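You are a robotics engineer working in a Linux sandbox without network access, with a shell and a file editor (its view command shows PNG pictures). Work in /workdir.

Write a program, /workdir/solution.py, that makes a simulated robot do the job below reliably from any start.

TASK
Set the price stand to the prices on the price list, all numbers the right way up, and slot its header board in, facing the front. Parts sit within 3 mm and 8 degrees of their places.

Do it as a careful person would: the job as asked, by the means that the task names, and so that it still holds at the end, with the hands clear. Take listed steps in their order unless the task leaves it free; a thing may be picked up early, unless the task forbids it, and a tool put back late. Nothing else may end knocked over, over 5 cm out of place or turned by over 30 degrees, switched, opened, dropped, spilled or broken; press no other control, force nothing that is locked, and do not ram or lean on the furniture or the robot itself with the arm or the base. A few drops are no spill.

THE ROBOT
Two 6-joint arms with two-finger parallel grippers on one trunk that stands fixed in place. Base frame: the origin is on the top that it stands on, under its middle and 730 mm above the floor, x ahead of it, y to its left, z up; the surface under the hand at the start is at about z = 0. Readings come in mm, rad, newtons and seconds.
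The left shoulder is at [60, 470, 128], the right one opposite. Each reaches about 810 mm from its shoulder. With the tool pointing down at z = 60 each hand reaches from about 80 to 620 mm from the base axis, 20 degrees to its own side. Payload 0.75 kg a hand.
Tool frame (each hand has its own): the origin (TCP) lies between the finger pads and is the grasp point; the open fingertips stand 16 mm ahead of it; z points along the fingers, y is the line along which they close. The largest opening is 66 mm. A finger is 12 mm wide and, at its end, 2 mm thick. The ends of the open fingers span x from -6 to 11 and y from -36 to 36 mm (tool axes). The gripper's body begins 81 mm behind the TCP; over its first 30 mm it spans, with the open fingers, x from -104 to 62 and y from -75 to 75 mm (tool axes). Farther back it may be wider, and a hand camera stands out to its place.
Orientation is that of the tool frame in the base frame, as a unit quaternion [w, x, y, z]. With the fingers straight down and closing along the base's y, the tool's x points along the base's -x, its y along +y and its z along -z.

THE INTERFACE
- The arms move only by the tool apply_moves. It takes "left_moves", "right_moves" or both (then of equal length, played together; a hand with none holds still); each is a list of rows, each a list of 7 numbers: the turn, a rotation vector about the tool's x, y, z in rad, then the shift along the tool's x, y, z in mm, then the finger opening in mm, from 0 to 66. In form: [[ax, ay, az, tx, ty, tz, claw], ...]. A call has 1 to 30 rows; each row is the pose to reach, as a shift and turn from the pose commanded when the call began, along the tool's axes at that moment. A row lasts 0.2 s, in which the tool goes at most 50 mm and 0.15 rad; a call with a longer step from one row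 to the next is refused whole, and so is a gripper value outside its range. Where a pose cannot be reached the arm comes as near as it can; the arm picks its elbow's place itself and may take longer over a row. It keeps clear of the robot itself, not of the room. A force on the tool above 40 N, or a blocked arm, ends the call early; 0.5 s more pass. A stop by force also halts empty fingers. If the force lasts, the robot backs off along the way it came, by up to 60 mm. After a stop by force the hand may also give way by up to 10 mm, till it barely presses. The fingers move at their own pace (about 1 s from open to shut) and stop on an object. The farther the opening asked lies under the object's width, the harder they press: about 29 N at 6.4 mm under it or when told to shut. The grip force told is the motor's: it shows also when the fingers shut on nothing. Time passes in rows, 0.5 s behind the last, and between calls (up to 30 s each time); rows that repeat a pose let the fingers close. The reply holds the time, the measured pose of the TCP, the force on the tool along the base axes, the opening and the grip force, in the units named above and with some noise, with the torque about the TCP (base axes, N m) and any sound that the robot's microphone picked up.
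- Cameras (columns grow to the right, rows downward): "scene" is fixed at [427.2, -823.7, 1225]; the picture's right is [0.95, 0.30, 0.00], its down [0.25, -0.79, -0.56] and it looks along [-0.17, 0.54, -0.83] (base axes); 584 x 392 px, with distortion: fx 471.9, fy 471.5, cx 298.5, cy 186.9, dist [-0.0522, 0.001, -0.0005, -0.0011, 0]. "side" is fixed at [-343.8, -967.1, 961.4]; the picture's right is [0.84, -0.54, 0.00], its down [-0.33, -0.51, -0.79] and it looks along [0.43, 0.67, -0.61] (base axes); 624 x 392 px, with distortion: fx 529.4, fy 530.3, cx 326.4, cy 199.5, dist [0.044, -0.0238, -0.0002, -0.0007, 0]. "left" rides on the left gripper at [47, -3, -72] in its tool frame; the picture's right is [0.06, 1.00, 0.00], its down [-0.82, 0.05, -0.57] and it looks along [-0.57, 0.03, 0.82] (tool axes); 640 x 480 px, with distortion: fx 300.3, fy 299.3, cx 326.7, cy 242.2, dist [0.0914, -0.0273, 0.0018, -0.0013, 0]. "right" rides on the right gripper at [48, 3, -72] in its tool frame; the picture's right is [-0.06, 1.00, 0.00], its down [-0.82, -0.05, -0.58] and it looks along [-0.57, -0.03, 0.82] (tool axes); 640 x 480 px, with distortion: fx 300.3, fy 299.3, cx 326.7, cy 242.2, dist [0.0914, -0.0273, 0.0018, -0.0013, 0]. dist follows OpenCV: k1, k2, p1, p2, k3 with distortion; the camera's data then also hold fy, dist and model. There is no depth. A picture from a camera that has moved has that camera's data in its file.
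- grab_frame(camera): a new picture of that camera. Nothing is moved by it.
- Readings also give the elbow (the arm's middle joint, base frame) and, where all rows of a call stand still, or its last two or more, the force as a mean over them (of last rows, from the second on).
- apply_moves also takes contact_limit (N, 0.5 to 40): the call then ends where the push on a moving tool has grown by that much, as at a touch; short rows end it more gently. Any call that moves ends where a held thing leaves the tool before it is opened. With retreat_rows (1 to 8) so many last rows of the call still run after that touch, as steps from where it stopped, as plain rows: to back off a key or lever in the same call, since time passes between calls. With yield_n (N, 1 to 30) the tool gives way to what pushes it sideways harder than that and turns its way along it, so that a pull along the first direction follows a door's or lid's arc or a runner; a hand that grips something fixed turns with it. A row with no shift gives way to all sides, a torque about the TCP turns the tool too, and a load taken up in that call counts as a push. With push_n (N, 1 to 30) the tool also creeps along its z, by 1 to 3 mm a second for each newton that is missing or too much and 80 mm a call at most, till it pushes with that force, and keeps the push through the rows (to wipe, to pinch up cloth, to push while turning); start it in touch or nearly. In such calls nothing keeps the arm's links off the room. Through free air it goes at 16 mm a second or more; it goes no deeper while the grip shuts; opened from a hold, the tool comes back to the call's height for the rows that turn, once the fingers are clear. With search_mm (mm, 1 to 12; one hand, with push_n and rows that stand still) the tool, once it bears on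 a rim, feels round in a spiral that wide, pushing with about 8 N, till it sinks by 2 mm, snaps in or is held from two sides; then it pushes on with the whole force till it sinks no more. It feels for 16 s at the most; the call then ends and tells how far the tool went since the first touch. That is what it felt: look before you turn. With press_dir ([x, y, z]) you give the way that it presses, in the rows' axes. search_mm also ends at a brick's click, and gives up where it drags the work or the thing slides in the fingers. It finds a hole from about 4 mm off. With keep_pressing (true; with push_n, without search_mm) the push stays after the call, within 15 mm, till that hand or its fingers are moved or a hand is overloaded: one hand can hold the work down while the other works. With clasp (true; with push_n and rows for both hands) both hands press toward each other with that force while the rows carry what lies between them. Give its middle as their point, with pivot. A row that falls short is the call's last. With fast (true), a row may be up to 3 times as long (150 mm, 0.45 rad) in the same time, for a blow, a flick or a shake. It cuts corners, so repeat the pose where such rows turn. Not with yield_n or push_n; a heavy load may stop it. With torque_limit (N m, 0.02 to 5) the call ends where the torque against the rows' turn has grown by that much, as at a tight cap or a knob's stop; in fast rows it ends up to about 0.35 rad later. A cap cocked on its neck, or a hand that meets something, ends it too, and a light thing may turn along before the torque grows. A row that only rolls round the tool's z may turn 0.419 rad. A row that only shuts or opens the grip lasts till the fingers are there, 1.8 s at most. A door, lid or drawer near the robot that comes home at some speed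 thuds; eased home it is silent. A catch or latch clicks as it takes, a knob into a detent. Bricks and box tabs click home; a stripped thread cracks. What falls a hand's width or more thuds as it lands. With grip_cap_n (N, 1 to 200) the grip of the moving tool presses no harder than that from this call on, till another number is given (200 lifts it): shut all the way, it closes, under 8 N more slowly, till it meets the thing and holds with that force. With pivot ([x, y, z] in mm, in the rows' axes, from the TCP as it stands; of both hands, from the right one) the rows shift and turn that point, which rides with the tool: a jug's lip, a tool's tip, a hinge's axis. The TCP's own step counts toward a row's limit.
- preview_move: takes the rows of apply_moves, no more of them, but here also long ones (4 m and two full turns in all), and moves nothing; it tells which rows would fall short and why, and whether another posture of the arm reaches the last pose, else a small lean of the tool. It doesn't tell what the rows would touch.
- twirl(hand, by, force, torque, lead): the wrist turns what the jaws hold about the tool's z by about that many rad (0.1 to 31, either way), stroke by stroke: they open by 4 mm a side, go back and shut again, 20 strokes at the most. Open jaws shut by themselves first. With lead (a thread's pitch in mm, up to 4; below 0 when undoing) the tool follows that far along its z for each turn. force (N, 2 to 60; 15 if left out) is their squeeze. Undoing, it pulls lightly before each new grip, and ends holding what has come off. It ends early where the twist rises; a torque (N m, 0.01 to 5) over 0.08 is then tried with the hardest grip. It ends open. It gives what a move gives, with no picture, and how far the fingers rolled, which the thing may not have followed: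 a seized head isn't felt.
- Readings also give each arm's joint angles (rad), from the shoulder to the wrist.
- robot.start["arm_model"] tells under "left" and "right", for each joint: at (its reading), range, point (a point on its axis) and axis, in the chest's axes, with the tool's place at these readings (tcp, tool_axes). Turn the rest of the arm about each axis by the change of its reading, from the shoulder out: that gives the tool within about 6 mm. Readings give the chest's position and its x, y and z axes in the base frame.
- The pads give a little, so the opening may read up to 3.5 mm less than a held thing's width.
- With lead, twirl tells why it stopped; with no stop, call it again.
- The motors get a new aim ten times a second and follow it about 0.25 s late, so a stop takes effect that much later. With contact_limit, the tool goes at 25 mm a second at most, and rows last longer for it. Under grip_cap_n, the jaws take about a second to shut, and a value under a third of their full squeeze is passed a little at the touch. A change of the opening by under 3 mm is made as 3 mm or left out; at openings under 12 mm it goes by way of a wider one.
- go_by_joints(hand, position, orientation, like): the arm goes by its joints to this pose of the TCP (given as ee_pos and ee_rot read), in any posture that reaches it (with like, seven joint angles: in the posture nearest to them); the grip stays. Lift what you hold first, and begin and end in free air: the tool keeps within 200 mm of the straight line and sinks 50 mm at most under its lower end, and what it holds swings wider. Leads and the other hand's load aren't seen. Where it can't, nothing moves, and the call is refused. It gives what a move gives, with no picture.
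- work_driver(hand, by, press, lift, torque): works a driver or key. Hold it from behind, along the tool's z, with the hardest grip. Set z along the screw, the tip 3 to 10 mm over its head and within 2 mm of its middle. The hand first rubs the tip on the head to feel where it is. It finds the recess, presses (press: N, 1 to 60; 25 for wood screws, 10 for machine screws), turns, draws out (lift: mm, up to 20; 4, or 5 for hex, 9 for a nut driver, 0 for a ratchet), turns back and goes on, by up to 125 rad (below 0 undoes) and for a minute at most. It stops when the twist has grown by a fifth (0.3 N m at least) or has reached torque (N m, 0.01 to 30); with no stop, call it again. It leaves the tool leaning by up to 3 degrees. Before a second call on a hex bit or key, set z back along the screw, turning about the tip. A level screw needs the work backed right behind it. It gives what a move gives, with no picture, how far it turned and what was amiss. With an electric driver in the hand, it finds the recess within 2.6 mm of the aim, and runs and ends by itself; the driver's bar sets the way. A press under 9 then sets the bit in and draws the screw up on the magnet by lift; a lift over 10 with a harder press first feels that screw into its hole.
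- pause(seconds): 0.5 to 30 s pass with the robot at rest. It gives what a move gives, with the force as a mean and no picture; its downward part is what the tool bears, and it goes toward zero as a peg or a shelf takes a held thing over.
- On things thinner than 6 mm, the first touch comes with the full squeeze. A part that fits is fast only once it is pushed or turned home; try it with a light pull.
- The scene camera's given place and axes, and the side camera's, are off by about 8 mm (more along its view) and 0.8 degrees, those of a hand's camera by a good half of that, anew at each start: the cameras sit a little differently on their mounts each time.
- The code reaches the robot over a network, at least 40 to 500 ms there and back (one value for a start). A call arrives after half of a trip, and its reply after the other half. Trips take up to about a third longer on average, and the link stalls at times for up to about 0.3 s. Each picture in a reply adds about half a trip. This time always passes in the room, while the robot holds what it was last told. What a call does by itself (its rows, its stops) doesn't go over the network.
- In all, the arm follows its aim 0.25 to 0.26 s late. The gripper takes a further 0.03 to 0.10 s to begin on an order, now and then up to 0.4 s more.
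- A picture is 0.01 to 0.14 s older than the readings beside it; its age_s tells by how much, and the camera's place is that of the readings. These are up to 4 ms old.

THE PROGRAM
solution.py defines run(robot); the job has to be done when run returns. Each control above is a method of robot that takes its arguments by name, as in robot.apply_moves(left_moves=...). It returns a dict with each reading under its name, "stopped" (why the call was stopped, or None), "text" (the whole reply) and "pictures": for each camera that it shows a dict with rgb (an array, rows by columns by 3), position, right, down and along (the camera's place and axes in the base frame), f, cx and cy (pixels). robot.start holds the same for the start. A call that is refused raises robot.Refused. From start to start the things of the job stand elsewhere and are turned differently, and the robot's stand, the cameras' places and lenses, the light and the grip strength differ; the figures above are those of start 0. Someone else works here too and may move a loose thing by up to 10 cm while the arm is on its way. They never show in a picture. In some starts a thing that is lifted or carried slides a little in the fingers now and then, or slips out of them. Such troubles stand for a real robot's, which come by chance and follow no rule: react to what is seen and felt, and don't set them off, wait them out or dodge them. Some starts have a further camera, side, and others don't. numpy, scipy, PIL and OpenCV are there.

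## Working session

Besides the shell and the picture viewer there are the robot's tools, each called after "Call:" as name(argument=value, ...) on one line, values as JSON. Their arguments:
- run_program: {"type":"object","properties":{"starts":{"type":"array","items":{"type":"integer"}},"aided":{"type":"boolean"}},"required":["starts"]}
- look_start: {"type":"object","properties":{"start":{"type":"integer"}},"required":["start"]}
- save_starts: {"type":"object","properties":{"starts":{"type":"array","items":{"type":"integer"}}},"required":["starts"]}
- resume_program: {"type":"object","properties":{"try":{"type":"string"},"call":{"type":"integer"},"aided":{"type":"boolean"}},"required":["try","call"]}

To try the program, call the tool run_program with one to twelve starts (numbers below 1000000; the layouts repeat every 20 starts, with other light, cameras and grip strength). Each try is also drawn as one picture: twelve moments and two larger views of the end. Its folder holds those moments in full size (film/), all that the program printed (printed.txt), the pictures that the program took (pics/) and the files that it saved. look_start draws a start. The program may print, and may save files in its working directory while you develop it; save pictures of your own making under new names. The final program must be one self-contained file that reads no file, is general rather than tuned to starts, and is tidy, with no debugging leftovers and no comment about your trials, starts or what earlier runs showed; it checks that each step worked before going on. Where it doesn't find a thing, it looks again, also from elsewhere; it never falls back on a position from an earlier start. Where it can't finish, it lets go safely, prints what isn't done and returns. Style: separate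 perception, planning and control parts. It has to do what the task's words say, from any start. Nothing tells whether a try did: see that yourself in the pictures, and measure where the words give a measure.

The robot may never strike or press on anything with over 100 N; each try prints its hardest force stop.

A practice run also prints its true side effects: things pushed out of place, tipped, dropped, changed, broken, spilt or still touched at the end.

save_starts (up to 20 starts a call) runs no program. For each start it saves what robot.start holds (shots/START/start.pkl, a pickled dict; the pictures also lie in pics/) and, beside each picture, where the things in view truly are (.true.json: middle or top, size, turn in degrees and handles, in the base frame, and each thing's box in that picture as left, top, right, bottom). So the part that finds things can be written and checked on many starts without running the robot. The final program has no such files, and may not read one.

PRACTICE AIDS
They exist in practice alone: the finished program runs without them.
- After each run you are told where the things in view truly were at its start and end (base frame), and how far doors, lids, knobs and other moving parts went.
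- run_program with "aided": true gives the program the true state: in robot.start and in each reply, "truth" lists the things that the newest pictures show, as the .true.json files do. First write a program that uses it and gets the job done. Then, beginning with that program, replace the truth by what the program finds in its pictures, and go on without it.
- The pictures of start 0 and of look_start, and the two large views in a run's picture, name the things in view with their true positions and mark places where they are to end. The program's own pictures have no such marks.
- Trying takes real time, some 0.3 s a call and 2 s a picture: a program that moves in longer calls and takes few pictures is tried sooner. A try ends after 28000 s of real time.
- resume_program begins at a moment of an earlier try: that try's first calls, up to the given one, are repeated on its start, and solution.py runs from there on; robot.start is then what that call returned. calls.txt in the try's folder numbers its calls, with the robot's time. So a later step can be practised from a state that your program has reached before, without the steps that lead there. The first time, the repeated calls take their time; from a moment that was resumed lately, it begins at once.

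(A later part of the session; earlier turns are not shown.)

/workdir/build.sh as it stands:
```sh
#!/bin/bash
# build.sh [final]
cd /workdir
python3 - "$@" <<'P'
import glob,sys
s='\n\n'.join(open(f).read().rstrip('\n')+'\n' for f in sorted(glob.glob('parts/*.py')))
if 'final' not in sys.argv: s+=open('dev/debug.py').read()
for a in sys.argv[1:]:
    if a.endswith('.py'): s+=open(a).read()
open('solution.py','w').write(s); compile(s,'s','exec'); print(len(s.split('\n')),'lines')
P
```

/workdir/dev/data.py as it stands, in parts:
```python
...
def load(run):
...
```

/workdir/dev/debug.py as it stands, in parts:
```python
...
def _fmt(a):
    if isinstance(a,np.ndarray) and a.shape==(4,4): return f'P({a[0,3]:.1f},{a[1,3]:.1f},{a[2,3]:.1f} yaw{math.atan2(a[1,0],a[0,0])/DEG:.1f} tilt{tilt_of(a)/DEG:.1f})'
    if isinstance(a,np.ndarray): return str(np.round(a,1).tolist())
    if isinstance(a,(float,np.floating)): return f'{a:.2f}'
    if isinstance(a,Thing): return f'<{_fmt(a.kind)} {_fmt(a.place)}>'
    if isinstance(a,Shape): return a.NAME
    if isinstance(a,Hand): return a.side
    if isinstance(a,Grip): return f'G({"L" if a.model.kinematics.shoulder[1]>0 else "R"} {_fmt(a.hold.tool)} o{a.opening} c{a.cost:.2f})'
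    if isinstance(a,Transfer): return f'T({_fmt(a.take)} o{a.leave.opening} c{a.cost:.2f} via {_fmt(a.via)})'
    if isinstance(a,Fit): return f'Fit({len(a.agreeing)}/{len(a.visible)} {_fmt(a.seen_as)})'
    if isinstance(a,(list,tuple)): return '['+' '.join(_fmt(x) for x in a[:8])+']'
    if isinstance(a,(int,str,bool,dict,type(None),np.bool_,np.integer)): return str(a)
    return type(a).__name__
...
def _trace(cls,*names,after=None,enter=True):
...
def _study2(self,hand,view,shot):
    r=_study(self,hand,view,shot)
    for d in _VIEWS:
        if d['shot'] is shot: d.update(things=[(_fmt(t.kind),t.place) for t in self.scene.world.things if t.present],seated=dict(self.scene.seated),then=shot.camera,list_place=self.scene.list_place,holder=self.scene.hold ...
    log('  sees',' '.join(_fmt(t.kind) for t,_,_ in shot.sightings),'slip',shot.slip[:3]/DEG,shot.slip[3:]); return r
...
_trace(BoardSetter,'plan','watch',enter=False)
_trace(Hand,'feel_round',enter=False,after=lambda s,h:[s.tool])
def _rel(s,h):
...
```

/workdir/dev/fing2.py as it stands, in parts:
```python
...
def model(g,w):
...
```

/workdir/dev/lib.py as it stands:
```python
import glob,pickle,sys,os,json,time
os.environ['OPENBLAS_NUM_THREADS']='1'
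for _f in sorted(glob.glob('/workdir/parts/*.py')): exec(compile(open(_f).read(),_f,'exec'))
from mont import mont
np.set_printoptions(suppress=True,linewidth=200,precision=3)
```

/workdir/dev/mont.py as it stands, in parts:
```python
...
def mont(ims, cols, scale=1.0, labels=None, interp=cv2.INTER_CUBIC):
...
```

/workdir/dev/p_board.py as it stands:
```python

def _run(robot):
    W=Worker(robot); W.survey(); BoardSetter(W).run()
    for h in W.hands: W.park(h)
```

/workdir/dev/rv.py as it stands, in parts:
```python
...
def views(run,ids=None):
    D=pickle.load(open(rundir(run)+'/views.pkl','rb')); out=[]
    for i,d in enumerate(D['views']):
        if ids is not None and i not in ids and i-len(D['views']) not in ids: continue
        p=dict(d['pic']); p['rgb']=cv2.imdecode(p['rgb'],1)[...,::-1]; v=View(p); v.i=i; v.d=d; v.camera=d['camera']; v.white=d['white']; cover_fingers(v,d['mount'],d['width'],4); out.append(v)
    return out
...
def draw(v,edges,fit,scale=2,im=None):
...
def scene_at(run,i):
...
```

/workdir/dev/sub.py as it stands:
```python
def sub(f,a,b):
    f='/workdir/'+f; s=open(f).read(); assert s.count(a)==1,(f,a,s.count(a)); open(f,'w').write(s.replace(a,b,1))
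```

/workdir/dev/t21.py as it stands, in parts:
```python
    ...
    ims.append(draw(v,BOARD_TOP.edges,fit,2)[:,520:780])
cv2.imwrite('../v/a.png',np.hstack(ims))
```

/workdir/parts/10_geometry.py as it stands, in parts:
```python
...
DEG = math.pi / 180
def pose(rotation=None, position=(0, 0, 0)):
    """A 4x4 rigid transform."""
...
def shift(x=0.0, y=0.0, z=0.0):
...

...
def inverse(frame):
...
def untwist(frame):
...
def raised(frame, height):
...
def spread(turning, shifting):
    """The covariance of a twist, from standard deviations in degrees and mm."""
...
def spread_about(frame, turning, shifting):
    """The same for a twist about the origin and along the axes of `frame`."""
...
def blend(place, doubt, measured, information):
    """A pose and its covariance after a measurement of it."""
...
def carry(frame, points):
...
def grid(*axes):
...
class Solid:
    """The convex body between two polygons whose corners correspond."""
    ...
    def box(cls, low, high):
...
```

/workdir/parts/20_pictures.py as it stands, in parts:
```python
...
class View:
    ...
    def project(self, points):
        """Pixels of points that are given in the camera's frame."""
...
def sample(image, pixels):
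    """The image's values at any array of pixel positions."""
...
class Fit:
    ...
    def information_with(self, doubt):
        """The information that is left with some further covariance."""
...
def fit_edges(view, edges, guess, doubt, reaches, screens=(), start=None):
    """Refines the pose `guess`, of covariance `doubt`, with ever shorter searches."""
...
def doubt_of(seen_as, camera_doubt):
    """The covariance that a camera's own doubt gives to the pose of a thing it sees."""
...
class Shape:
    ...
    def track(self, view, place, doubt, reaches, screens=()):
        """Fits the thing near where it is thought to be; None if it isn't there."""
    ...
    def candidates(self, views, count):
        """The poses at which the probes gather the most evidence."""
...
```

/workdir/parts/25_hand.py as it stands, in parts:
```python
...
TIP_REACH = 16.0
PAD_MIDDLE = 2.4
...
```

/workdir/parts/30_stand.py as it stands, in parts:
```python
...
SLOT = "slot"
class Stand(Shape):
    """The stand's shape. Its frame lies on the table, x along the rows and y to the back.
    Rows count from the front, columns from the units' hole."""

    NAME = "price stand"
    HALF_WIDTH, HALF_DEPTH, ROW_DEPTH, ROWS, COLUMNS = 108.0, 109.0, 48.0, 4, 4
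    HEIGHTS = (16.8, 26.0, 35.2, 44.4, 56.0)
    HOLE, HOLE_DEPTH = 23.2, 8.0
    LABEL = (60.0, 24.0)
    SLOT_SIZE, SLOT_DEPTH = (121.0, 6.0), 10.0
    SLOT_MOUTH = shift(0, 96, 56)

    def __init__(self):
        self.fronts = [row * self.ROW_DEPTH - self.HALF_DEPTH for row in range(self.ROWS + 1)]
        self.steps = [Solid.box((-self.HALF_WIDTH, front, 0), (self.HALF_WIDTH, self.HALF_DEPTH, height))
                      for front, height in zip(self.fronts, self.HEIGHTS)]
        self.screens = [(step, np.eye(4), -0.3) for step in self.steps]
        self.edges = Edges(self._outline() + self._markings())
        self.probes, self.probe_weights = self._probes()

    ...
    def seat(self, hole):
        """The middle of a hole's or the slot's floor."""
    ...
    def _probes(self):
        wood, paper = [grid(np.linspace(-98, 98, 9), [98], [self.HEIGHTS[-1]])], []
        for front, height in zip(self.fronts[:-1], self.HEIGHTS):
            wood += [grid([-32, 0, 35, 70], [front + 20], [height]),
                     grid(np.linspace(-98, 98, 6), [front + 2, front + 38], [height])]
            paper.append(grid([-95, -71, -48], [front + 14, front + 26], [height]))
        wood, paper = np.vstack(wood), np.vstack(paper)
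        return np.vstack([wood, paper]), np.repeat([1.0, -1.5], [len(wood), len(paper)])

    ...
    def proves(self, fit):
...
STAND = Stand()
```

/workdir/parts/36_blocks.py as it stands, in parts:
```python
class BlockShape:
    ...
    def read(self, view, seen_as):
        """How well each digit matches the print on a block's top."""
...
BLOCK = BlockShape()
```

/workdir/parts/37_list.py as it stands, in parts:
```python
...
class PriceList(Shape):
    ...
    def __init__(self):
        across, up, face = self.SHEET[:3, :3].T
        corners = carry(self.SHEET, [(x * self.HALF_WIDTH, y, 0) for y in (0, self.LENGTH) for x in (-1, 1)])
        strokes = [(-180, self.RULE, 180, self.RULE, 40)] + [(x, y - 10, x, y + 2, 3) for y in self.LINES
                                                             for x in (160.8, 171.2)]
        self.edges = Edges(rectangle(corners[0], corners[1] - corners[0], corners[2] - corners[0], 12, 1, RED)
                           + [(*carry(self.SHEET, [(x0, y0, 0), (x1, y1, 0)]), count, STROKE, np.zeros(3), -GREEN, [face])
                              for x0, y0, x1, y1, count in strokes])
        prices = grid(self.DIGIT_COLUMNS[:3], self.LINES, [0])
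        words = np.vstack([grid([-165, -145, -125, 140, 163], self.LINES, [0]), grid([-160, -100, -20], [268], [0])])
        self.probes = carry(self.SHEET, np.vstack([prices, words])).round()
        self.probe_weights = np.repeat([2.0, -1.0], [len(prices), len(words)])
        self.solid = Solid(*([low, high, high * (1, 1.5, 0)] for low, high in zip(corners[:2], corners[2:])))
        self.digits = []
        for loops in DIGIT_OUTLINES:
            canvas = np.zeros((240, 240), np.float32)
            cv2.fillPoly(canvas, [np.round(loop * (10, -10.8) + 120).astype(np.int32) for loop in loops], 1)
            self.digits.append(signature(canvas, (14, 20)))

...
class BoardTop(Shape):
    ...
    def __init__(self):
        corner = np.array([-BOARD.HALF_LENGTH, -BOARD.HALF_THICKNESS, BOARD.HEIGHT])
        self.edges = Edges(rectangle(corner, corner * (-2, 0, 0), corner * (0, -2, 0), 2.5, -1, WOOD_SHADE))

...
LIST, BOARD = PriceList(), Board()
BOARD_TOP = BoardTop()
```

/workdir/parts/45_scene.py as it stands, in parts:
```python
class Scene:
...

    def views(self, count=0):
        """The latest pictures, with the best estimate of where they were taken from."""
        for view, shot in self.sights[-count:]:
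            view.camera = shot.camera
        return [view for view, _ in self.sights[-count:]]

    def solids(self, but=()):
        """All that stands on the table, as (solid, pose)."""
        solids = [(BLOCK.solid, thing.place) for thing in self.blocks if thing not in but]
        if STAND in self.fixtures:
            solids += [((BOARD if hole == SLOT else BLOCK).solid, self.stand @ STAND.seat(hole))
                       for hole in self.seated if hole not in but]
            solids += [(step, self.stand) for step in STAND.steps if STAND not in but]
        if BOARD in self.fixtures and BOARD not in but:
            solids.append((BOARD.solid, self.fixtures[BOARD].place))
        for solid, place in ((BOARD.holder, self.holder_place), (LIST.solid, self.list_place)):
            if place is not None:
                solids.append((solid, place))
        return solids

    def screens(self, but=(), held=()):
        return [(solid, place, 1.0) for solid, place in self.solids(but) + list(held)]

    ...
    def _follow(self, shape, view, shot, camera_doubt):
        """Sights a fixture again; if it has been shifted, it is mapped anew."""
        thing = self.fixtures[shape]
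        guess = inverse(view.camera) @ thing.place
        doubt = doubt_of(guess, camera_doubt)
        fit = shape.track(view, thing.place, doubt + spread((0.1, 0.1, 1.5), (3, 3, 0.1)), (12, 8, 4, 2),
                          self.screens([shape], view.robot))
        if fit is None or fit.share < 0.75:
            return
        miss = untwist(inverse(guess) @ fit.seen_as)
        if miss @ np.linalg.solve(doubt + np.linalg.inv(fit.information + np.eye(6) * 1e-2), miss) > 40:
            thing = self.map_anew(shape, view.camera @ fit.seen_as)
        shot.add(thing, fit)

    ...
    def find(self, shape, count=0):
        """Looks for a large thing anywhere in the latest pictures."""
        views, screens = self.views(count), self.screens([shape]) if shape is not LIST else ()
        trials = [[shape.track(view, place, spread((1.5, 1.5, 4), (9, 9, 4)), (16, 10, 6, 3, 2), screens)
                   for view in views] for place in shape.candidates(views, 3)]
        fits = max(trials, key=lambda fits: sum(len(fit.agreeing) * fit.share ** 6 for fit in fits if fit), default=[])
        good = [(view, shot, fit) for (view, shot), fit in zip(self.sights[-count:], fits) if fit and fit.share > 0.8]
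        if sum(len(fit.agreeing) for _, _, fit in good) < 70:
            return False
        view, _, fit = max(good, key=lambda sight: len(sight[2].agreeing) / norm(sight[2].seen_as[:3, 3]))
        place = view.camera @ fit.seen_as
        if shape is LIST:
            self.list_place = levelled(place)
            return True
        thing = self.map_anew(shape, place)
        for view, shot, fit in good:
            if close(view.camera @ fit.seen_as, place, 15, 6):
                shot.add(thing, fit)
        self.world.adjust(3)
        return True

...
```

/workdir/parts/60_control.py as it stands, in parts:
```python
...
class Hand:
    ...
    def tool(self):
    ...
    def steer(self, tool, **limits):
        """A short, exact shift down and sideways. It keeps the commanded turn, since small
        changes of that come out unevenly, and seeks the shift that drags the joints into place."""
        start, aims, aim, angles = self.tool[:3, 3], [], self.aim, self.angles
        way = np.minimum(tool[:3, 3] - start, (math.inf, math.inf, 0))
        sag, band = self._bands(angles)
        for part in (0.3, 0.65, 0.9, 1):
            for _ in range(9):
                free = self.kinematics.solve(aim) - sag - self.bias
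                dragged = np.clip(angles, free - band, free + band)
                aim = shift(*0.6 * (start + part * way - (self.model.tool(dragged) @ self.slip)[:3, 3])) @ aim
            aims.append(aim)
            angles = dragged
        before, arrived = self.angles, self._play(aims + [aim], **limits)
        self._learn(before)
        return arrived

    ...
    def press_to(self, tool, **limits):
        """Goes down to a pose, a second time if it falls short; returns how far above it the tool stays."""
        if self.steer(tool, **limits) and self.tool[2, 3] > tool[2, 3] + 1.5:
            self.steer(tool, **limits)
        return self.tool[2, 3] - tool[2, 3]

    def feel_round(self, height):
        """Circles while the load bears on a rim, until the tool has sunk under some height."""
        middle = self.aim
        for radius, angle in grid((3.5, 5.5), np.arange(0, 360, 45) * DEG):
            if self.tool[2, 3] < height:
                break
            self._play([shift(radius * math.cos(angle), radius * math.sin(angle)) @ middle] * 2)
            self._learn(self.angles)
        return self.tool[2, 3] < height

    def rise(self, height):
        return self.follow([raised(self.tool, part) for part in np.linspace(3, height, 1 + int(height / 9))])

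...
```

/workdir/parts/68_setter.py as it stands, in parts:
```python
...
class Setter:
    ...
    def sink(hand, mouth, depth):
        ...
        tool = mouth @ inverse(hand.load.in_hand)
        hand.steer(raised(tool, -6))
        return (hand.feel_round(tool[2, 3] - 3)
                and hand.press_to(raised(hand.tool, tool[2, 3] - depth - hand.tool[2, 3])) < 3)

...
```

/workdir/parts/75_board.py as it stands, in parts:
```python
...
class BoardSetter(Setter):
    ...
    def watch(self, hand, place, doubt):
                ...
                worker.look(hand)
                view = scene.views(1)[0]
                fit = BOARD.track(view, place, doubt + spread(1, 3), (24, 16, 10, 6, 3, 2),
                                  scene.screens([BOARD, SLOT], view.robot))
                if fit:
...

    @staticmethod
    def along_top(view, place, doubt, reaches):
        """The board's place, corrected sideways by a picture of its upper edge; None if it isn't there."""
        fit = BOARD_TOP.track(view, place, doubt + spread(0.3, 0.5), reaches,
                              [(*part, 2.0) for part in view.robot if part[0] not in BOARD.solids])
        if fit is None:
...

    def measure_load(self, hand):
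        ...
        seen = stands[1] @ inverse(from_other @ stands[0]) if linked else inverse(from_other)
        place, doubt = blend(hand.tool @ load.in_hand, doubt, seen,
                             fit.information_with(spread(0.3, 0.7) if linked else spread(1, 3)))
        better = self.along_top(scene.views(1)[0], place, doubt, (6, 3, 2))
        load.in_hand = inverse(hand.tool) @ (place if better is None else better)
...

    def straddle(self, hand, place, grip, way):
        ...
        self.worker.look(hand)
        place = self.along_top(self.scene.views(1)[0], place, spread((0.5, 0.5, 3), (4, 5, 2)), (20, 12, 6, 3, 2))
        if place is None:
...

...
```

```bash
cd /workdir/dev && python3 - <<'E'
from sub import sub
sub('parts/75_board.py','''(24, 16, 10, 6, 3, 2),
                                  scene.screens([BOARD, SLOT], view.robot))''','''(24, 16, 10, 6, 3, 2), scene.screens(BOARD, view))''')
sub('parts/75_board.py','''    @staticmethod
    def along_top(view, place, doubt, reaches):
        """The board's place, corrected sideways by a picture of its upper edge; None if it isn't there."""
        fit = BOARD_TOP.track(view, place, doubt + spread(0.3, 0.5), reaches,
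                              [(*part, 2.0) for part in view.robot if part[0] not in BOARD.solids])''','''    def along_top(self, place, doubt, reaches):
        """The board's place, corrected sideways by its upper edge in the latest picture; None if it isn't there."""
        view = self.scene.views(1)[0]
        fit = BOARD_TOP.track(view, place, doubt + spread(0.3, 0.5), reaches, self.scene.screens(BOARD, view))''')
sub('parts/75_board.py','self.along_top(scene.views(1)[0], place','self.along_top(place')
sub('parts/75_board.py','self.along_top(self.scene.views(1)[0], place','self.along_top(place')
sub('parts/45_scene.py','''    def screens(self, but=(), held=()):
        return [(solid, place, 1.0) for solid, place in self.solids(but) + list(held)]''','''    def screens(self, shape, view):
        """What may hide a large thing in a picture."""
        return [(solid, place, 1.0) for solid, place in self.solids() + view.robot if solid not in shape.solids]''')
sub('parts/45_scene.py','self.screens([shape], view.robot))','self.screens(shape, view))')
sub('parts/45_scene.py','''        views, screens = self.views(count), self.screens([shape]) if shape is not LIST else ()
        trials = [[shape.track(view, place, spread((1.5, 1.5, 4), (9, 9, 4)), (16, 10, 6, 3, 2), screens)''','''        views = self.views(count)
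        trials = [[shape.track(view, place, spread((1.5, 1.5, 4), (9, 9, 4)), (16, 10, 6, 3, 2), self.screens(shape, view))''')
sub('parts/45_scene.py','for step in STAND.steps if','for step in STAND.solids if')
sub('parts/30_stand.py','''self.steps = [Solid.box((-self.HALF_WIDTH, front, 0), (self.HALF_WIDTH, self.HALF_DEPTH, height))
                      for''','''self.solids = [Solid.box((-self.HALF_WIDTH, front, 0), (self.HALF_WIDTH, self.HALF_DEPTH, height))
                       for''')
sub('parts/30_stand.py','for step in self.steps]','for step in self.solids]')
sub('parts/37_list.py','''        self.digits = []
''','''        self.solids = [self.solid]
        self.digits = []
''')
sub('dev/debug.py',"    if isinstance(a,np.ndarray): return","    if isinstance(a,np.ndarray) and a.ndim>1: return 'M'\n    if isinstance(a,list) and len(a)>8: return f'[{len(a)} items]'\n    if isinstance(a,np.ndarray): return")
sub('dev/rv.py',"v.white=d['white'];","v.white=d['white']; v.robot=[(solid_of(c),p) for c,p in d.get('robot',[])];")
sub('dev/rv.py',"def views(","def solid_of(c): return next((s for s in BOARD.solids+[BLOCK.solid] if s.corners.shape==c.shape and np.allclose(s.corners,c)),None) or Solid(c[:len(c)//2],c[len(c)//2:])\ndef views(")
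sub('dev/debug.py',"seated=dict(self.scene.seated)","seated={k:_fmt(v) if k==SLOT else v for k,v in self.scene.seated.items()}")
E
cat > t23.py <<'E'
from rv import *
ims=[]
for run,ids in (('014_start130',[14,16,18,20,21,22,23,24]),('014_start123',[14,16,17,18])):
  for v in views(run,ids):
    S,M,d=scene_at(run,v.i); place=next(p for s,p in v.robot if s is BOARD.solid)
    scr=[(s,inverse(place)@w,m) for s,w,m in S.screens(BOARD,v)]
    fit=fit_edges(v,BOARD.edges,inverse(v.camera)@place,spread((1,10,1),(7,3,7)),(24,16,10,6,3,2),scr)
    sf=STAND.track(v,S.stand,spread(1,3),(12,8,4,2),S.screens(STAND,v))
    print(v.i,len(fit.agreeing),len(fit.visible),BOARD.proves(fit),sf and (len(sf.agreeing),untwist(inverse(sf.seen_as@STAND.SLOT_MOUTH)@fit.seen_as)/np.repeat([DEG,1],3)))
    ims.append(draw(v,BOARD.edges,fit,1))
cv2.imwrite('../v/a.png',mont(ims,4,.6,list(range(12))))
E
python3 t23.py
```

```text
14 125 127 True (524, array([ -0.82 ,  -4.081, -82.364,  16.7  , -86.882,  68.014]))
16 103 104 True (545, array([ -1.319,  -3.674, -82.481,  16.869, -87.876,  67.449]))
18 113 121 True (454, array([ -1.923,  -3.246, -82.505,  16.453, -88.568,  66.731]))
20 127 127 True (392, array([ 1.743, -3.346,  0.26 ,  2.671,  1.831, 27.399]))
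21 119 122 True (387, array([ 1.655, -3.37 ,  0.109,  2.224,  1.527, 27.499]))
22 120 120 True (383, array([ 1.649, -3.758, -0.726,  3.858,  3.605, 26.992]))
23 108 123 True (333, array([ 1.255, -3.191,  0.204,  1.39 ,  2.501, 26.696]))
24 120 122 True (313, array([ 1.502, -3.705, -0.505,  4.185,  3.573, 27.116]))
14 91 92 True (402, array([ 1.001, -0.713,  0.194,  0.797,  1.721, 26.814]))
16 85 91 True (463, array([ 0.765, -0.614,  0.282,  1.209,  0.695, 27.154]))
17 77 81 True (371, array([ 0.139, -0.674,  0.26 ,  0.186,  5.443, 27.066]))
18 102 112 True (476, array([-0.182, -0.814,  0.212,  1.916, -0.25 , 26.386]))
```

View /workdir/v/a.png

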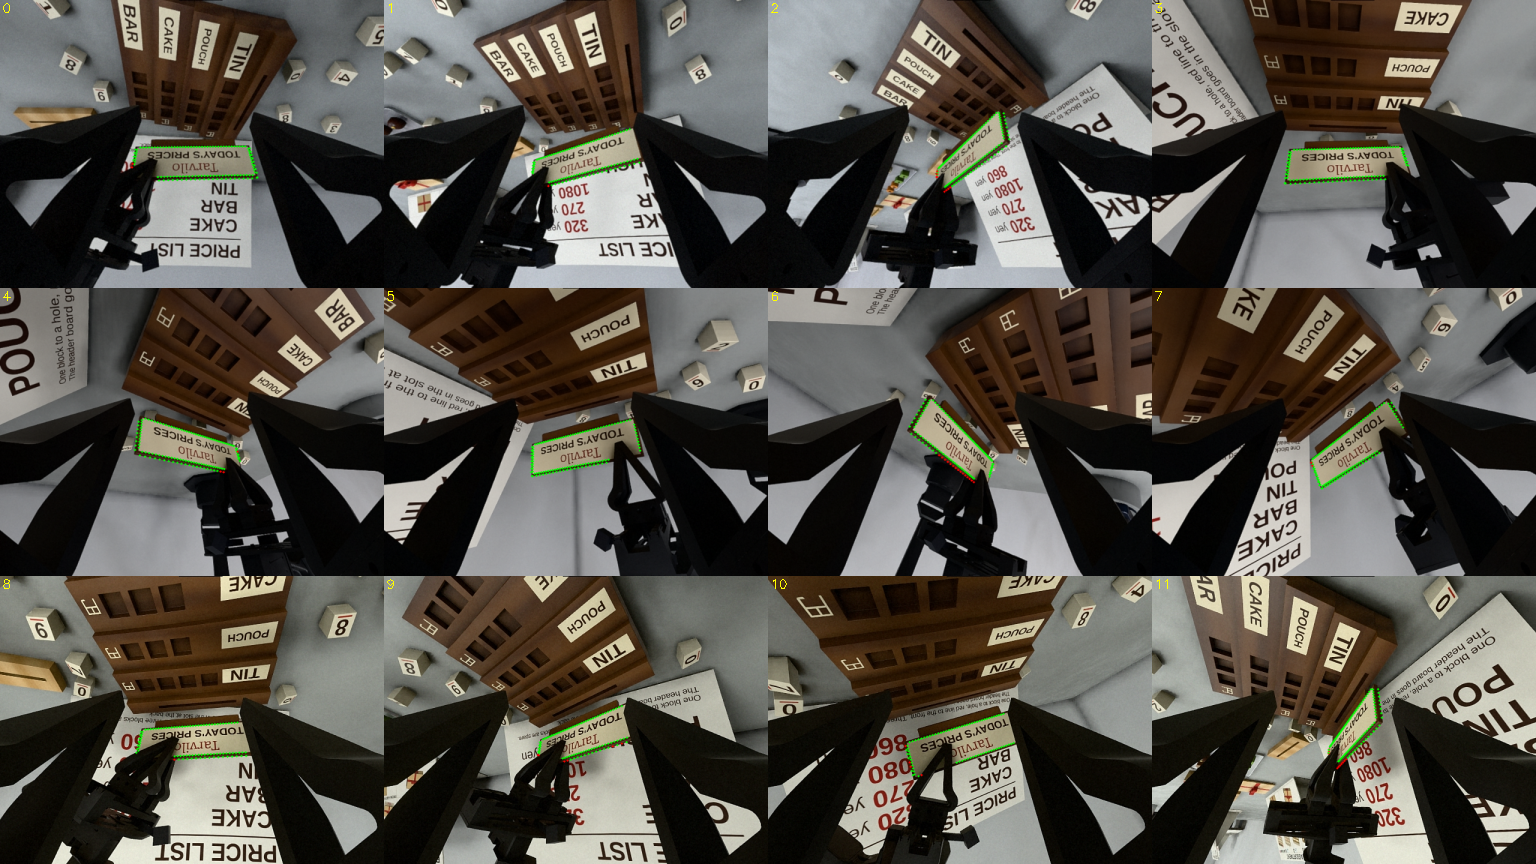

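```bash
cd /workdir/dev && cat > t24.py <<'E'
from rv import *
out=[]
def rect(v,T,xs,zs):
    P=grid(xs,[0],zs).reshape(len(xs),len(zs),3).swapaxes(0,1)
    return sample(v.rgb,v.project(carry(T,P)))
ims=[]
for run,ids in (('014_start130',[14,20,22,24]),('013*',[19,22])):
  for v in views(run,ids):
    S,M,d=scene_at(run,v.i)
    if v.robot: place=next(p for s,p in v.robot if s is BOARD.solid)
    else: d0=views(run,[18])[0].d; place=d0['tool']@d0['load'][1]
    scr=[(s,inverse(place)@w,m) for s,w,m in S.screens(BOARD,v)]
    fit=fit_edges(v,BOARD.edges,inverse(v.camera)@place,spread((1,10,1),(7,3,7)),(24,16,10,6,3,2),scr)
    xs=np.r_[np.arange(-86,-52,.1),np.arange(52,86,.1)]
    im=rect(v,fit.seen_as@shift(0,-2.6,0),xs,np.r_[np.arange(66,52,-.1),np.arange(28,-4,-.1)]); im=np.ascontiguousarray((255*(im/255)**0.7).astype(np.uint8)[...,::-1])
    for x in (-80,-77.8,-60,60,77.8,80): k=int(np.abs(xs-x).argmin()); im[::4,k]=(0,255,0)
    for z in (40,62,140+138,140+160,140+280): im[z,::4]=(0,255,0)
    ims.append(im)
cv2.imwrite('../v/a.png',np.vstack([np.hstack(ims[k:k+2]) for k in (0,2,4)]))
E
python3 t24.py
```

```text
(no output)
```

View /workdir/v/a.png

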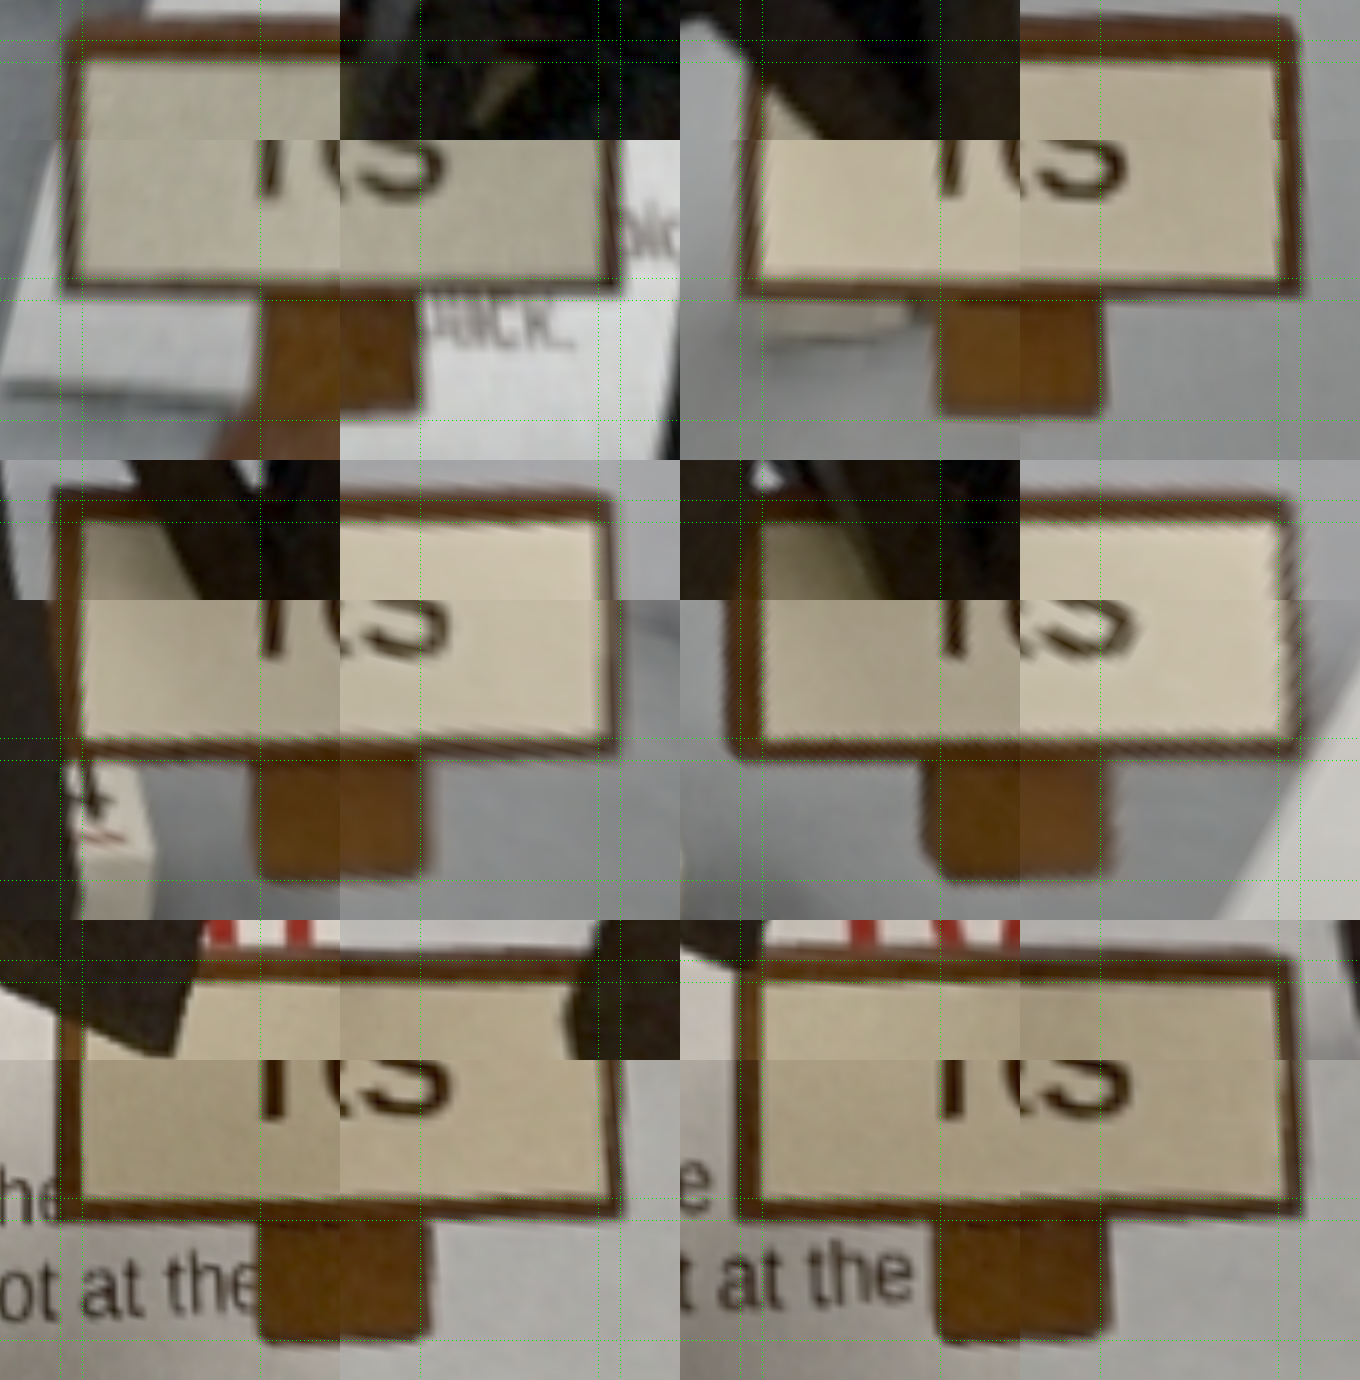

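```bash
cd /workdir/dev && python3 - <<'E'
from sub import sub
sub('parts/75_board.py','''        place, doubt = blend(hand.tool @ load.in_hand, doubt, seen,
                             fit.information_with(spread(0.3, 0.7) if linked else spread(1, 3)))''','''        unsure = (spread_about(shift(0, 0, 37), (3, 0.2, 1), 0.4 if linked else 3)
                  + doubt_of(fit.seen_as, spread(0, (0, 0, 5))))
        place, doubt = blend(hand.tool @ load.in_hand, doubt, seen, fit.information_with(unsure))''')
E
cd .. && ./build.sh dev/p_board.py
```

```text
2354 lines
```

Call:
run_program(starts=[130,123], aided=true)

```text
start 130: the program ran to its end; ended at 187 s after 74 calls; force stops 0; side effects: none; picture: runs/015_start130/film.png
truly, at the start (base frame, mm): price stand middle [315.0, -9.0, 28.0], turned -7.0 degrees; number two block middle [279.0, -344.0, 16.0], turned -106.0 degrees; number seven block middle [166.0, -197.0, 16.0], turned 2.0 degrees; number zero block middle [161.0, -255.0, 16.0], turned -91.0 degrees; number three block middle [401.0, 290.0, 16.0], turned -90.0 degrees; number two block middle [153.0, 108.0, 16.0], turned 145.0 degrees; number zero block middle [147.0, -90.0, 16.0], turned -29.0 degrees; number eight block middle [376.0, 180.0, 16.0], turned -71.0 degrees; number six block middle [175.0, 172.0, 16.0], turned 28.0 degrees; number zero block middle [107.0, 229.0, 16.0], turned -6.0 degrees; number one block middle [220.0, -178.0, 16.0], turned 23.0 degrees; number zero block middle [285.0, 153.0, 16.0], turned -179.0 degrees; number eight block middle [290.0, -187.0, 16.0], turned -128.0 degrees; number zero block middle [447.0, -167.0, 16.0], turned -126.0 degrees; header board middle [436.0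, -282.0, 39.0], turned -86.0 degrees; number nine block middle [345.0, -165.0, 16.0], turned -89.0 degrees
truly, at the end (base frame, mm): price stand middle [315.0, -9.0, 28.0], turned -7.0 degrees; number two block middle [279.0, -344.0, 16.0], turned -106.0 degrees; number seven block middle [166.0, -197.0, 16.0], turned 2.0 degrees; number zero block middle [161.0, -255.0, 16.0], turned -91.0 degrees; number three block middle [401.0, 290.0, 16.0], turned -90.0 degrees; number two block middle [153.0, 108.0, 16.0], turned 145.0 degrees; number zero block middle [147.0, -90.0, 16.0], turned -29.0 degrees; number eight block middle [376.0, 180.0, 16.0], turned -71.0 degrees; number six block middle [175.0, 172.0, 16.0], turned 28.0 degrees; number zero block middle [107.0, 229.0, 16.0], turned -6.0 degrees; number one block middle [220.0, -178.0, 16.0], turned 23.0 degrees; number zero block middle [285.0, 153.0, 16.0], turned -179.0 degrees; number eight block middle [290.0, -187.0, 16.0], turned -128.0 degrees; number zero block middle [447.0, -167.0, 16.0], turned -126.0 degrees; header board middle [327.0, 86.0, 75.0], turned -7.0 degrees; white bonbon middle [300.0, -411.0, 14.0], turned -81.0 degrees

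start 123: the program ran to its end; ended at 169 s after 96 calls; force stops 0; side effects: none; picture: runs/015_start123/film.png
truly, at the start (base frame, mm): price stand middle [336.0, 52.0, 28.0], turned -79.0 degrees; number two block middle [176.0, -160.0, 16.0], turned -122.0 degrees; number seven block middle [402.0, -104.0, 16.0], turned -2.0 degrees; number zero block middle [231.0, -217.0, 16.0], turned -88.0 degrees; number three block middle [169.0, 281.0, 16.0], turned -46.0 degrees; number two block middle [169.0, 196.0, 16.0], turned -171.0 degrees; number zero block middle [167.0, -67.0, 16.0], turned 18.0 degrees; number eight block middle [319.0, 227.0, 16.0], turned -81.0 degrees; number six block middle [262.0, 214.0, 16.0], turned 47.0 degrees; number zero block middle [206.0, 375.0, 16.0], turned 0.0 degrees; number one block middle [327.0, -235.0, 16.0], turned -8.0 degrees; number zero block middle [443.0, 227.0, 16.0], turned 174.0 degrees; number eight block middle [292.0, -132.0, 16.0], turned -128.0 degrees; number zero block middle [444.0, -115.0, 16.0], turned -113.0 degrees; header board middle [427.0, -226.0, 39.0], turned -98.0 degrees; number nine block middle [345.0, -115.0, 16.0], turned -89.0 degrees
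truly, at the end (base frame, mm): price stand middle [336.0, 52.0, 28.0], turned -79.0 degrees; number two block middle [176.0, -160.0, 16.0], turned -122.0 degrees; number seven block middle [402.0, -104.0, 16.0], turned -2.0 degrees; number zero block middle [231.0, -217.0, 16.0], turned -88.0 degrees; number three block middle [169.0, 281.0, 16.0], turned -46.0 degrees; number two block middle [169.0, 196.0, 16.0], turned -171.0 degrees; number zero block middle [167.0, -67.0, 16.0], turned 18.0 degrees; number eight block middle [319.0, 227.0, 16.0], turned -81.0 degrees; number six block middle [262.0, 214.0, 16.0], turned 47.0 degrees; number zero block middle [206.0, 375.0, 16.0], turned 0.0 degrees; number one block middle [327.0, -235.0, 16.0], turned -8.0 degrees; number zero block middle [443.0, 227.0, 16.0], turned 174.0 degrees; number eight block middle [292.0, -132.0, 16.0], turned -128.0 degrees; number zero block middle [444.0, -115.0, 16.0], turned -113.0 degrees; header board middle [430.0, 70.0, 75.0], turned -79.0 degrees; white bonbon middle [300.0, -417.0, 14.0], turned -89.0 degrees
```

```bash
cd /workdir && for r in 130 123; do awk '/> insert/{f=1} f' runs/015_start$r/log.txt | grep -v -e ' sees' -e PIC -e watch | head -40 | cut -c1-150; done
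```

```text
 56  142.7 > insert left
 58  153.0   . follow l P(265.9,93.4,134.9 yaw-7.2 tilt170.1) err [1.4, -0.0, 0.5] 0.19 F [5.0, -10.0, 1.0] w 3.70
 59  158.3       . follow r P(324.1,-54.2,189.5 yaw-90.0 tilt160.0) err [0.5, 1.1, -2.3] 0.45 F [-6.0, -9.0, -4.0] w 65.70
 61  158.3   < measure_load left = P(313.2,-9.9,0.3 yaw-7.2 tilt0.3) in_hand P(50.9,0.4,56.9 yaw0.3 tilt170.7) rel [0.3, -0.9, -0.3, 1.6, -0.4, 32.3] 
 62  161.7   . follow l P(266.6,93.4,119.9 yaw-6.8 tilt170.8) err [-0.0, -0.7, 0.6] 0.41 F [-0.0, -3.0, 4.0] w 3.70
 63  163.4   . steer l P(266.6,93.4,109.9 yaw-6.8 tilt170.8) err [-0.6, 0.1, -0.3] 0.47 F [0.0, -2.0, 4.0] w 3.70
 65  163.4   < measure_load left = P(313.4,-10.0,0.5 yaw-7.2 tilt0.3) in_hand P(50.8,0.1,56.4 yaw0.2 tilt170.7) rel [-0.5, 0.0, 0.4, -0.9, 0.1, 5.6] 
 66  166.6   . steer l P(266.8,93.0,105.7 yaw-6.9 tilt170.8) err [-1.1, 0.0, -0.1] 0.57 F [-0.0, -2.0, 4.0] w 3.70
 67  168.3   . steer l P(266.8,93.0,97.7 yaw-6.9 tilt170.8) err [0.1, 0.3, -0.2] 0.48 F [-1.0, -2.0, 5.0] w 3.70
 67  168.3   < feel_round 100.65 = True P(267.0,93.3,97.5 yaw-6.6 tilt170.9) 
 68  170.1   . steer l P(267.0,93.3,93.7 yaw-6.6 tilt170.9) err [0.2, -0.3, -0.9] 0.25 F [-1.0, -0.0, 5.0] w 3.70
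 70  170.1   < measure_load left = P(313.3,-10.0,0.4 yaw-7.1 tilt0.2) in_hand P(50.3,0.2,56.8 yaw0.3 tilt170.8) rel [-0.2, 0.3, -0.0, 0.2, 0.1, -11.4]
 72  176.5   . follow l P(267.5,92.6,138.0 yaw-6.7 tilt171.1) err [-0.1, 0.5, -1.0] 0.26 F [-1.0, 2.0, -5.0] w 29.80
 72  176.5 < insert = None cpu2.6
 73  181.8 . follow r P(285.0,-400.0,210.0 yaw-90.0 tilt180.0) err [-0.1, 1.6, 0.2] 0.28 F [6.0, 4.0, 3.0] w 65.70
 74  186.8 . follow l P(285.0,400.0,210.0 yaw90.0 tilt180.0) err [-0.4, 0.6, -1.6] 0.34 F [-0.0, -1.0, -6.0] w 29.80
 74  186.8 END cpu 16.75
 40   90.4 > insert right
 41   95.2   . follow r P(436.5,31.1,134.8 yaw100.8 tilt150.0) err [-1.2, -0.8, -4.1] 0.53 F [-16.0, -16.0, -4.0] w 3.80
 42  101.0       . follow l P(290.8,53.5,191.0 yaw-180.0 tilt160.0) err [-0.5, 0.3, -1.7] 0.35 F [-3.0, 11.0, -3.0] w 65.90
 44  101.0   < measure_load right = P(334.3,50.9,0.4 yaw-79.1 tilt0.1) in_hand P(7.2,-0.2,59.7 yaw179.7 tilt146.1) rel [-0.3, -4.4, 0.4, 2.8, -1.5, 26
 45  103.7   . follow r P(436.3,30.4,117.7 yaw100.5 tilt146.1) err [0.6, -0.8, -3.4] 0.30 F [16.0, 17.0, 1.0] w 3.80
 46  105.2   . steer r P(436.3,30.4,107.7 yaw100.5 tilt146.1) err [0.9, -0.3, -0.1] 0.55 F [16.0, 15.0, 1.0] w 3.80
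 48  105.2   < measure_load right = P(334.0,50.9,0.4 yaw-79.1 tilt0.2) in_hand P(7.5,-0.1,59.9 yaw179.5 tilt146.1) rel [-0.2, -0.2, -0.3, 0.8, 0.6, 6.
 49  107.7   . steer r P(436.0,30.2,103.7 yaw100.3 tilt146.1) err [-0.6, -0.5, -1.0] 0.44 F [17.0, 16.0, 1.0] w 3.80
 50  109.2   . steer r P(436.0,30.2,95.7 yaw100.3 tilt146.1) err [0.5, -0.6, 1.2] 0.66 F [7.0, 5.0, 4.0] w 3.80
 50  109.2   < feel_round 98.67 = True P(436.6,29.6,96.9 yaw100.4 tilt145.5) 
 51  110.8   . steer r P(436.6,29.6,91.7 yaw100.4 tilt145.5) err [0.4, -1.0, 1.8] 0.19 F [10.0, 7.0, 6.0] w 3.80
 52  112.4   . steer r P(436.6,29.6,91.7 yaw100.4 tilt145.5) err [0.4, -1.0, 1.7] 0.38 F [9.0, 5.0, 9.0] w 3.80
 54  112.4   < measure_load right = P(333.8,50.9,0.5 yaw-79.1 tilt0.2) in_hand P(9.8,0.3,60.0 yaw179.4 tilt149.3) rel [0.6, 3.9, -0.2, -1.1, 1.9, -6.6
 55  115.1   . follow r P(436.8,29.0,128.4 yaw100.4 tilt145.4) err [-0.8, -0.2, -3.3] 0.30 F [4.0, 3.0, -5.0] w 3.80
 57  115.1   < measure_load right = P(333.5,51.0,0.6 yaw-79.1 tilt0.2) in_hand P(10.0,0.2,58.6 yaw179.5 tilt149.6) rel [0.4, 3.9, -0.1, -0.5, 0.4, 25.
 58  117.9   . follow r P(434.9,31.4,117.7 yaw100.3 tilt149.6) err [-0.8, 0.4, 1.3] 0.22 F [11.0, 11.0, 1.0] w 3.80
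 59  119.5   . steer r P(434.9,31.4,107.7 yaw100.3 tilt149.6) err [-0.1, -1.1, -3.2] 0.61 F [13.0, 14.0, 1.0] w 3.80
 61  119.5   < measure_load right = P(333.2,51.0,0.5 yaw-79.1 tilt0.2) in_hand P(10.2,0.0,59.6 yaw179.5 tilt149.6) rel [0.3, -0.0, 0.5, 0.6, -0.6, 2.5
 62  121.8   . steer r P(435.0,30.9,104.4 yaw100.2 tilt149.6) err [0.2, -0.2, -0.5] 0.51 F [16.0, 15.0, 1.0] w 3.80
 63  123.4   . steer r P(435.0,30.9,96.4 yaw100.2 tilt149.6) err [0.0, -0.1, 3.2] 0.42 F [13.0, 13.0, 1.0] w 3.80
 79  138.8   < feel_round 99.39 = False P(432.3,28.6,107.6 yaw101.5 tilt149.1) 
 80  140.8   . follow r P(432.3,28.6,137.6 yaw101.5 tilt149.1) err [-0.4, -0.8, -3.7] 0.55 F [-15.0, -15.0, -5.0] w 3.80
 82  140.8   < measure_load right = P(332.9,51.0,0.6 yaw-79.1 tilt0.2) in_hand P(10.3,0.2,58.8 yaw179.8 tilt149.7) rel [0.5, 0.1, 0.7, 2.3, -3.9, 31.8
 83  143.4   . follow r P(434.6,31.2,117.9 yaw100.5 tilt149.7) err [0.9, -1.2, 2.4] 0.37 F [9.0, 9.0, 1.0] w 3.80
 84  145.0   . steer r P(434.6,31.2,107.9 yaw100.5 tilt149.7) err [-0.4, -0.2, -0.8] 0.64 F [14.0, 15.0, 1.0] w 3.80
 86  145.0   < measure_load right = P(332.6,51.0,0.6 yaw-79.1 tilt0.2) in_hand P(10.2,0.1,59.1 yaw179.6 tilt149.6) rel [0.5, -0.4, -0.3, 0.4, 0.2, 4.9
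 87  147.4   . steer r P(434.4,31.1,104.0 yaw100.3 tilt149.6) err [-0.5, 0.5, -0.8] 0.81 F [11.0, 12.0, 2.0] w 3.80
 88  149.0   . steer r P(434.4,31.1,96.0 yaw100.3 tilt149.6) err [-0.4, -0.2, -2.5] 0.76 F [11.0, 13.0, 1.0] w 3.80
 88  149.0   < feel_round 99.01 = True P(434.0,30.9,93.5 yaw100.9 tilt149.7) 
 89  150.6   . steer r P(434.0,30.9,92.0 yaw100.9 tilt149.7) err [0.2, 0.2, 1.0] 0.08 F [11.0, 12.0, 1.0] w 3.80
 91  150.6   < measure_load right = P(332.3,51.1,0.7 yaw-79.1 tilt0.2) in_hand P(10.8,-0.1,59.5 yaw179.5 tilt149.8) rel [0.8, 0.1, 0.2, -0.2, 0.2, -9.
 93  155.5   . follow r P(433.5,30.7,138.3 yaw100.8 tilt149.4) err [-0.2, -1.1, -4.6] 0.46 F [-15.0, -14.0, -5.0] w 29.80
 93  155.5 < insert = None cpu6.0
 95  163.5 . follow r P(285.0,-400.0,210.0 yaw-90.0 tilt180.0) err [-0.0, 0.0, 1.1] 0.33 F [6.0, 4.0, 3.0] w 29.80
 96  169.2 . follow l P(285.0,400.0,210.0 yaw90.0 tilt180.0) err [0.3, -0.1, 0.5] 0.35 F [5.0, -3.0, 3.0] w 65.90
 96  169.2 END cpu 17.63
```

```bash
cd /workdir/dev && python3 - <<'E'
from sub import sub
sub('parts/30_stand.py','(121.0, 6.0), 10.0','(121.0, 6.0), 12.0')
sub('parts/30_stand.py','grid([-32, 0, 35, 70], [front + 20], [height])','grid([-37, 86, 105], [front + 20], [height])')
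s=open('/workdir/parts/60_control.py').read()
a=s.index('    def feel_round('); b=s.index('    def rise(')
s=s[:a]+'''    def feel_down(self, tool, radii):
        """Goes down to a pose. A load that bears on a rim above it is slid round in circles until it sinks."""
        bias = self.bias
        for radius, angle in [(0, 0), *grid(radii, np.arange(0, 360, 60) * DEG)]:
            self.bias = bias.copy()
            if not self.steer(shift(radius * math.cos(angle), radius * math.sin(angle)) @ tool):
                break
            if self.tool[2, 3] < tool[2, 3] + 3:
                return True
        return False

'''+s[b:]
open('/workdir/parts/60_control.py','w').write(s)
sub('parts/60_control.py','''        """A short, exact shift down and sideways. It keeps the commanded turn, since small
        changes of that come out unevenly, and seeks the shift that drags the joints into place."""
        start, aims, aim, angles = self.tool[:3, 3], [], self.aim, self.angles
        way = np.minimum(tool[:3, 3] - start, (math.inf, math.inf, 0))''','''        """A short shift down and sideways, exact at the fingertips or the load's foot. It keeps the
        commanded turn, since small changes of that come out unevenly, and seeks the shift that
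        drags the joints into place."""
        point = self.load.in_hand[:3, 3] if self.load else (PAD_MIDDLE, 0, TIP_REACH)
        start, aims, aim, angles = carry(self.tool, point), [], self.aim, self.angles
        way = np.minimum(carry(tool, point) - start, (math.inf, math.inf, 0))''')
sub('parts/60_control.py','(self.model.tool(dragged) @ self.slip)[:3, 3])) @ aim','carry(self.model.tool(dragged) @ self.slip, point))) @ aim')
sub('parts/60_control.py','''falls short; returns how far above it the tool stays."""''','''falls short."""''')
sub('parts/60_control.py','''        return self.tool[2, 3] - tool[2, 3]
''','')
sub('parts/68_setter.py','''        hand.steer(raised(tool, -6))
        return (hand.feel_round(tool[2, 3] - 3)
                and hand.press_to(raised(hand.tool, tool[2, 3] - depth - hand.tool[2, 3])) < 3)''','''        return (hand.feel_down(raised(tool, -6), (2.5, 4))
                and hand.feel_down(raised(hand.tool, tool[2, 3] - depth - 1 - hand.tool[2, 3]), [2.5]))''')
sub('parts/45_scene.py','''    def solids(self, but=()):
        """All that stands on the table, as (solid, pose)."""
        solids = [(BLOCK.solid, thing.place) for thing in self.blocks if thing not in but]
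        if STAND in self.fixtures:
            solids += [((BOARD if hole == SLOT else BLOCK).solid, self.stand @ STAND.seat(hole))
                       for hole in self.seated if hole not in but]
            solids += [(step, self.stand) for step in STAND.solids if STAND not in but]''','''    def solids(self, but=(), stand=None):
        """All that is on the table, as (solid, pose); `stand` supposes another place for the stand."""
        solids = [(BLOCK.solid, thing.place) for thing in self.blocks if thing not in but]
        if STAND in self.fixtures:
            stand = self.stand if stand is None else stand
            solids += [((BOARD if hole == SLOT else BLOCK).solid, stand @ STAND.seat(hole))
                       for hole in self.seated if hole not in but]
            solids += [(step, stand) for step in STAND.solids if STAND not in but]''')
sub('parts/45_scene.py','''    def screens(self, shape, view):
        """What may hide a large thing in a picture."""
        return [(solid, place, 1.0) for solid, place in self.solids() + view.robot if solid not in shape.solids]''','''    def track(self, shape, view, place, doubt, reaches):
        """Fits a large thing near a place, leaving out what other things hide of it."""
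        solids = self.solids(stand=place if shape is STAND else None) + view.robot
        return shape.track(view, place, doubt, reaches, [(*part, 1.0) for part in solids if part[0] not in shape.solids])''')
sub('parts/45_scene.py','''shape.track(view, thing.place, doubt + spread((0.1, 0.1, 1.5), (3, 3, 0.1)), (12, 8, 4, 2),
                          self.screens(shape, view))''','''self.track(shape, view, thing.place, doubt + spread((0.1, 0.1, 1.5), (3, 3, 0.1)), (12, 8, 4, 2))''')
sub('parts/45_scene.py','shape.track(view, place, spread((1.5, 1.5, 4), (9, 9, 4)), (16, 10, 6, 3, 2), self.screens(shape, view))','self.track(shape, view, place, spread((1.5, 1.5, 4), (9, 9, 4)), (16, 10, 6, 3, 2))')
sub('parts/45_scene.py','shape.candidates(views, 3)','shape.candidates(views, 5)')
sub('parts/75_board.py','''                view = scene.views(1)[0]
                fit = BOARD.track(view, place, doubt + spread(1, 3), (24, 16, 10, 6, 3, 2), scene.screens(BOARD, view))''','''                fit = scene.track(BOARD, scene.views(1)[0], place, doubt + spread(1, 3), (24, 16, 10, 6, 3, 2))''')
sub('parts/75_board.py','BOARD_TOP.track(view, place, doubt + spread(0.3, 0.5), reaches, self.scene.screens(BOARD, view))','self.scene.track(BOARD_TOP, view, place, doubt + spread(0.3, 0.5), reaches)')
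sub('parts/37_list.py','''        corner = np.array([-BOARD''','''        self.solids = BOARD.solids
        corner = np.array([-BOARD''')
sub('dev/debug.py',"_trace(Hand,'feel_round',enter=False,after=lambda s,h:[s.tool])","_trace(Hand,'feel_down',enter=False)")
E
cd .. && ./build.sh
```

```text
2352 lines
```

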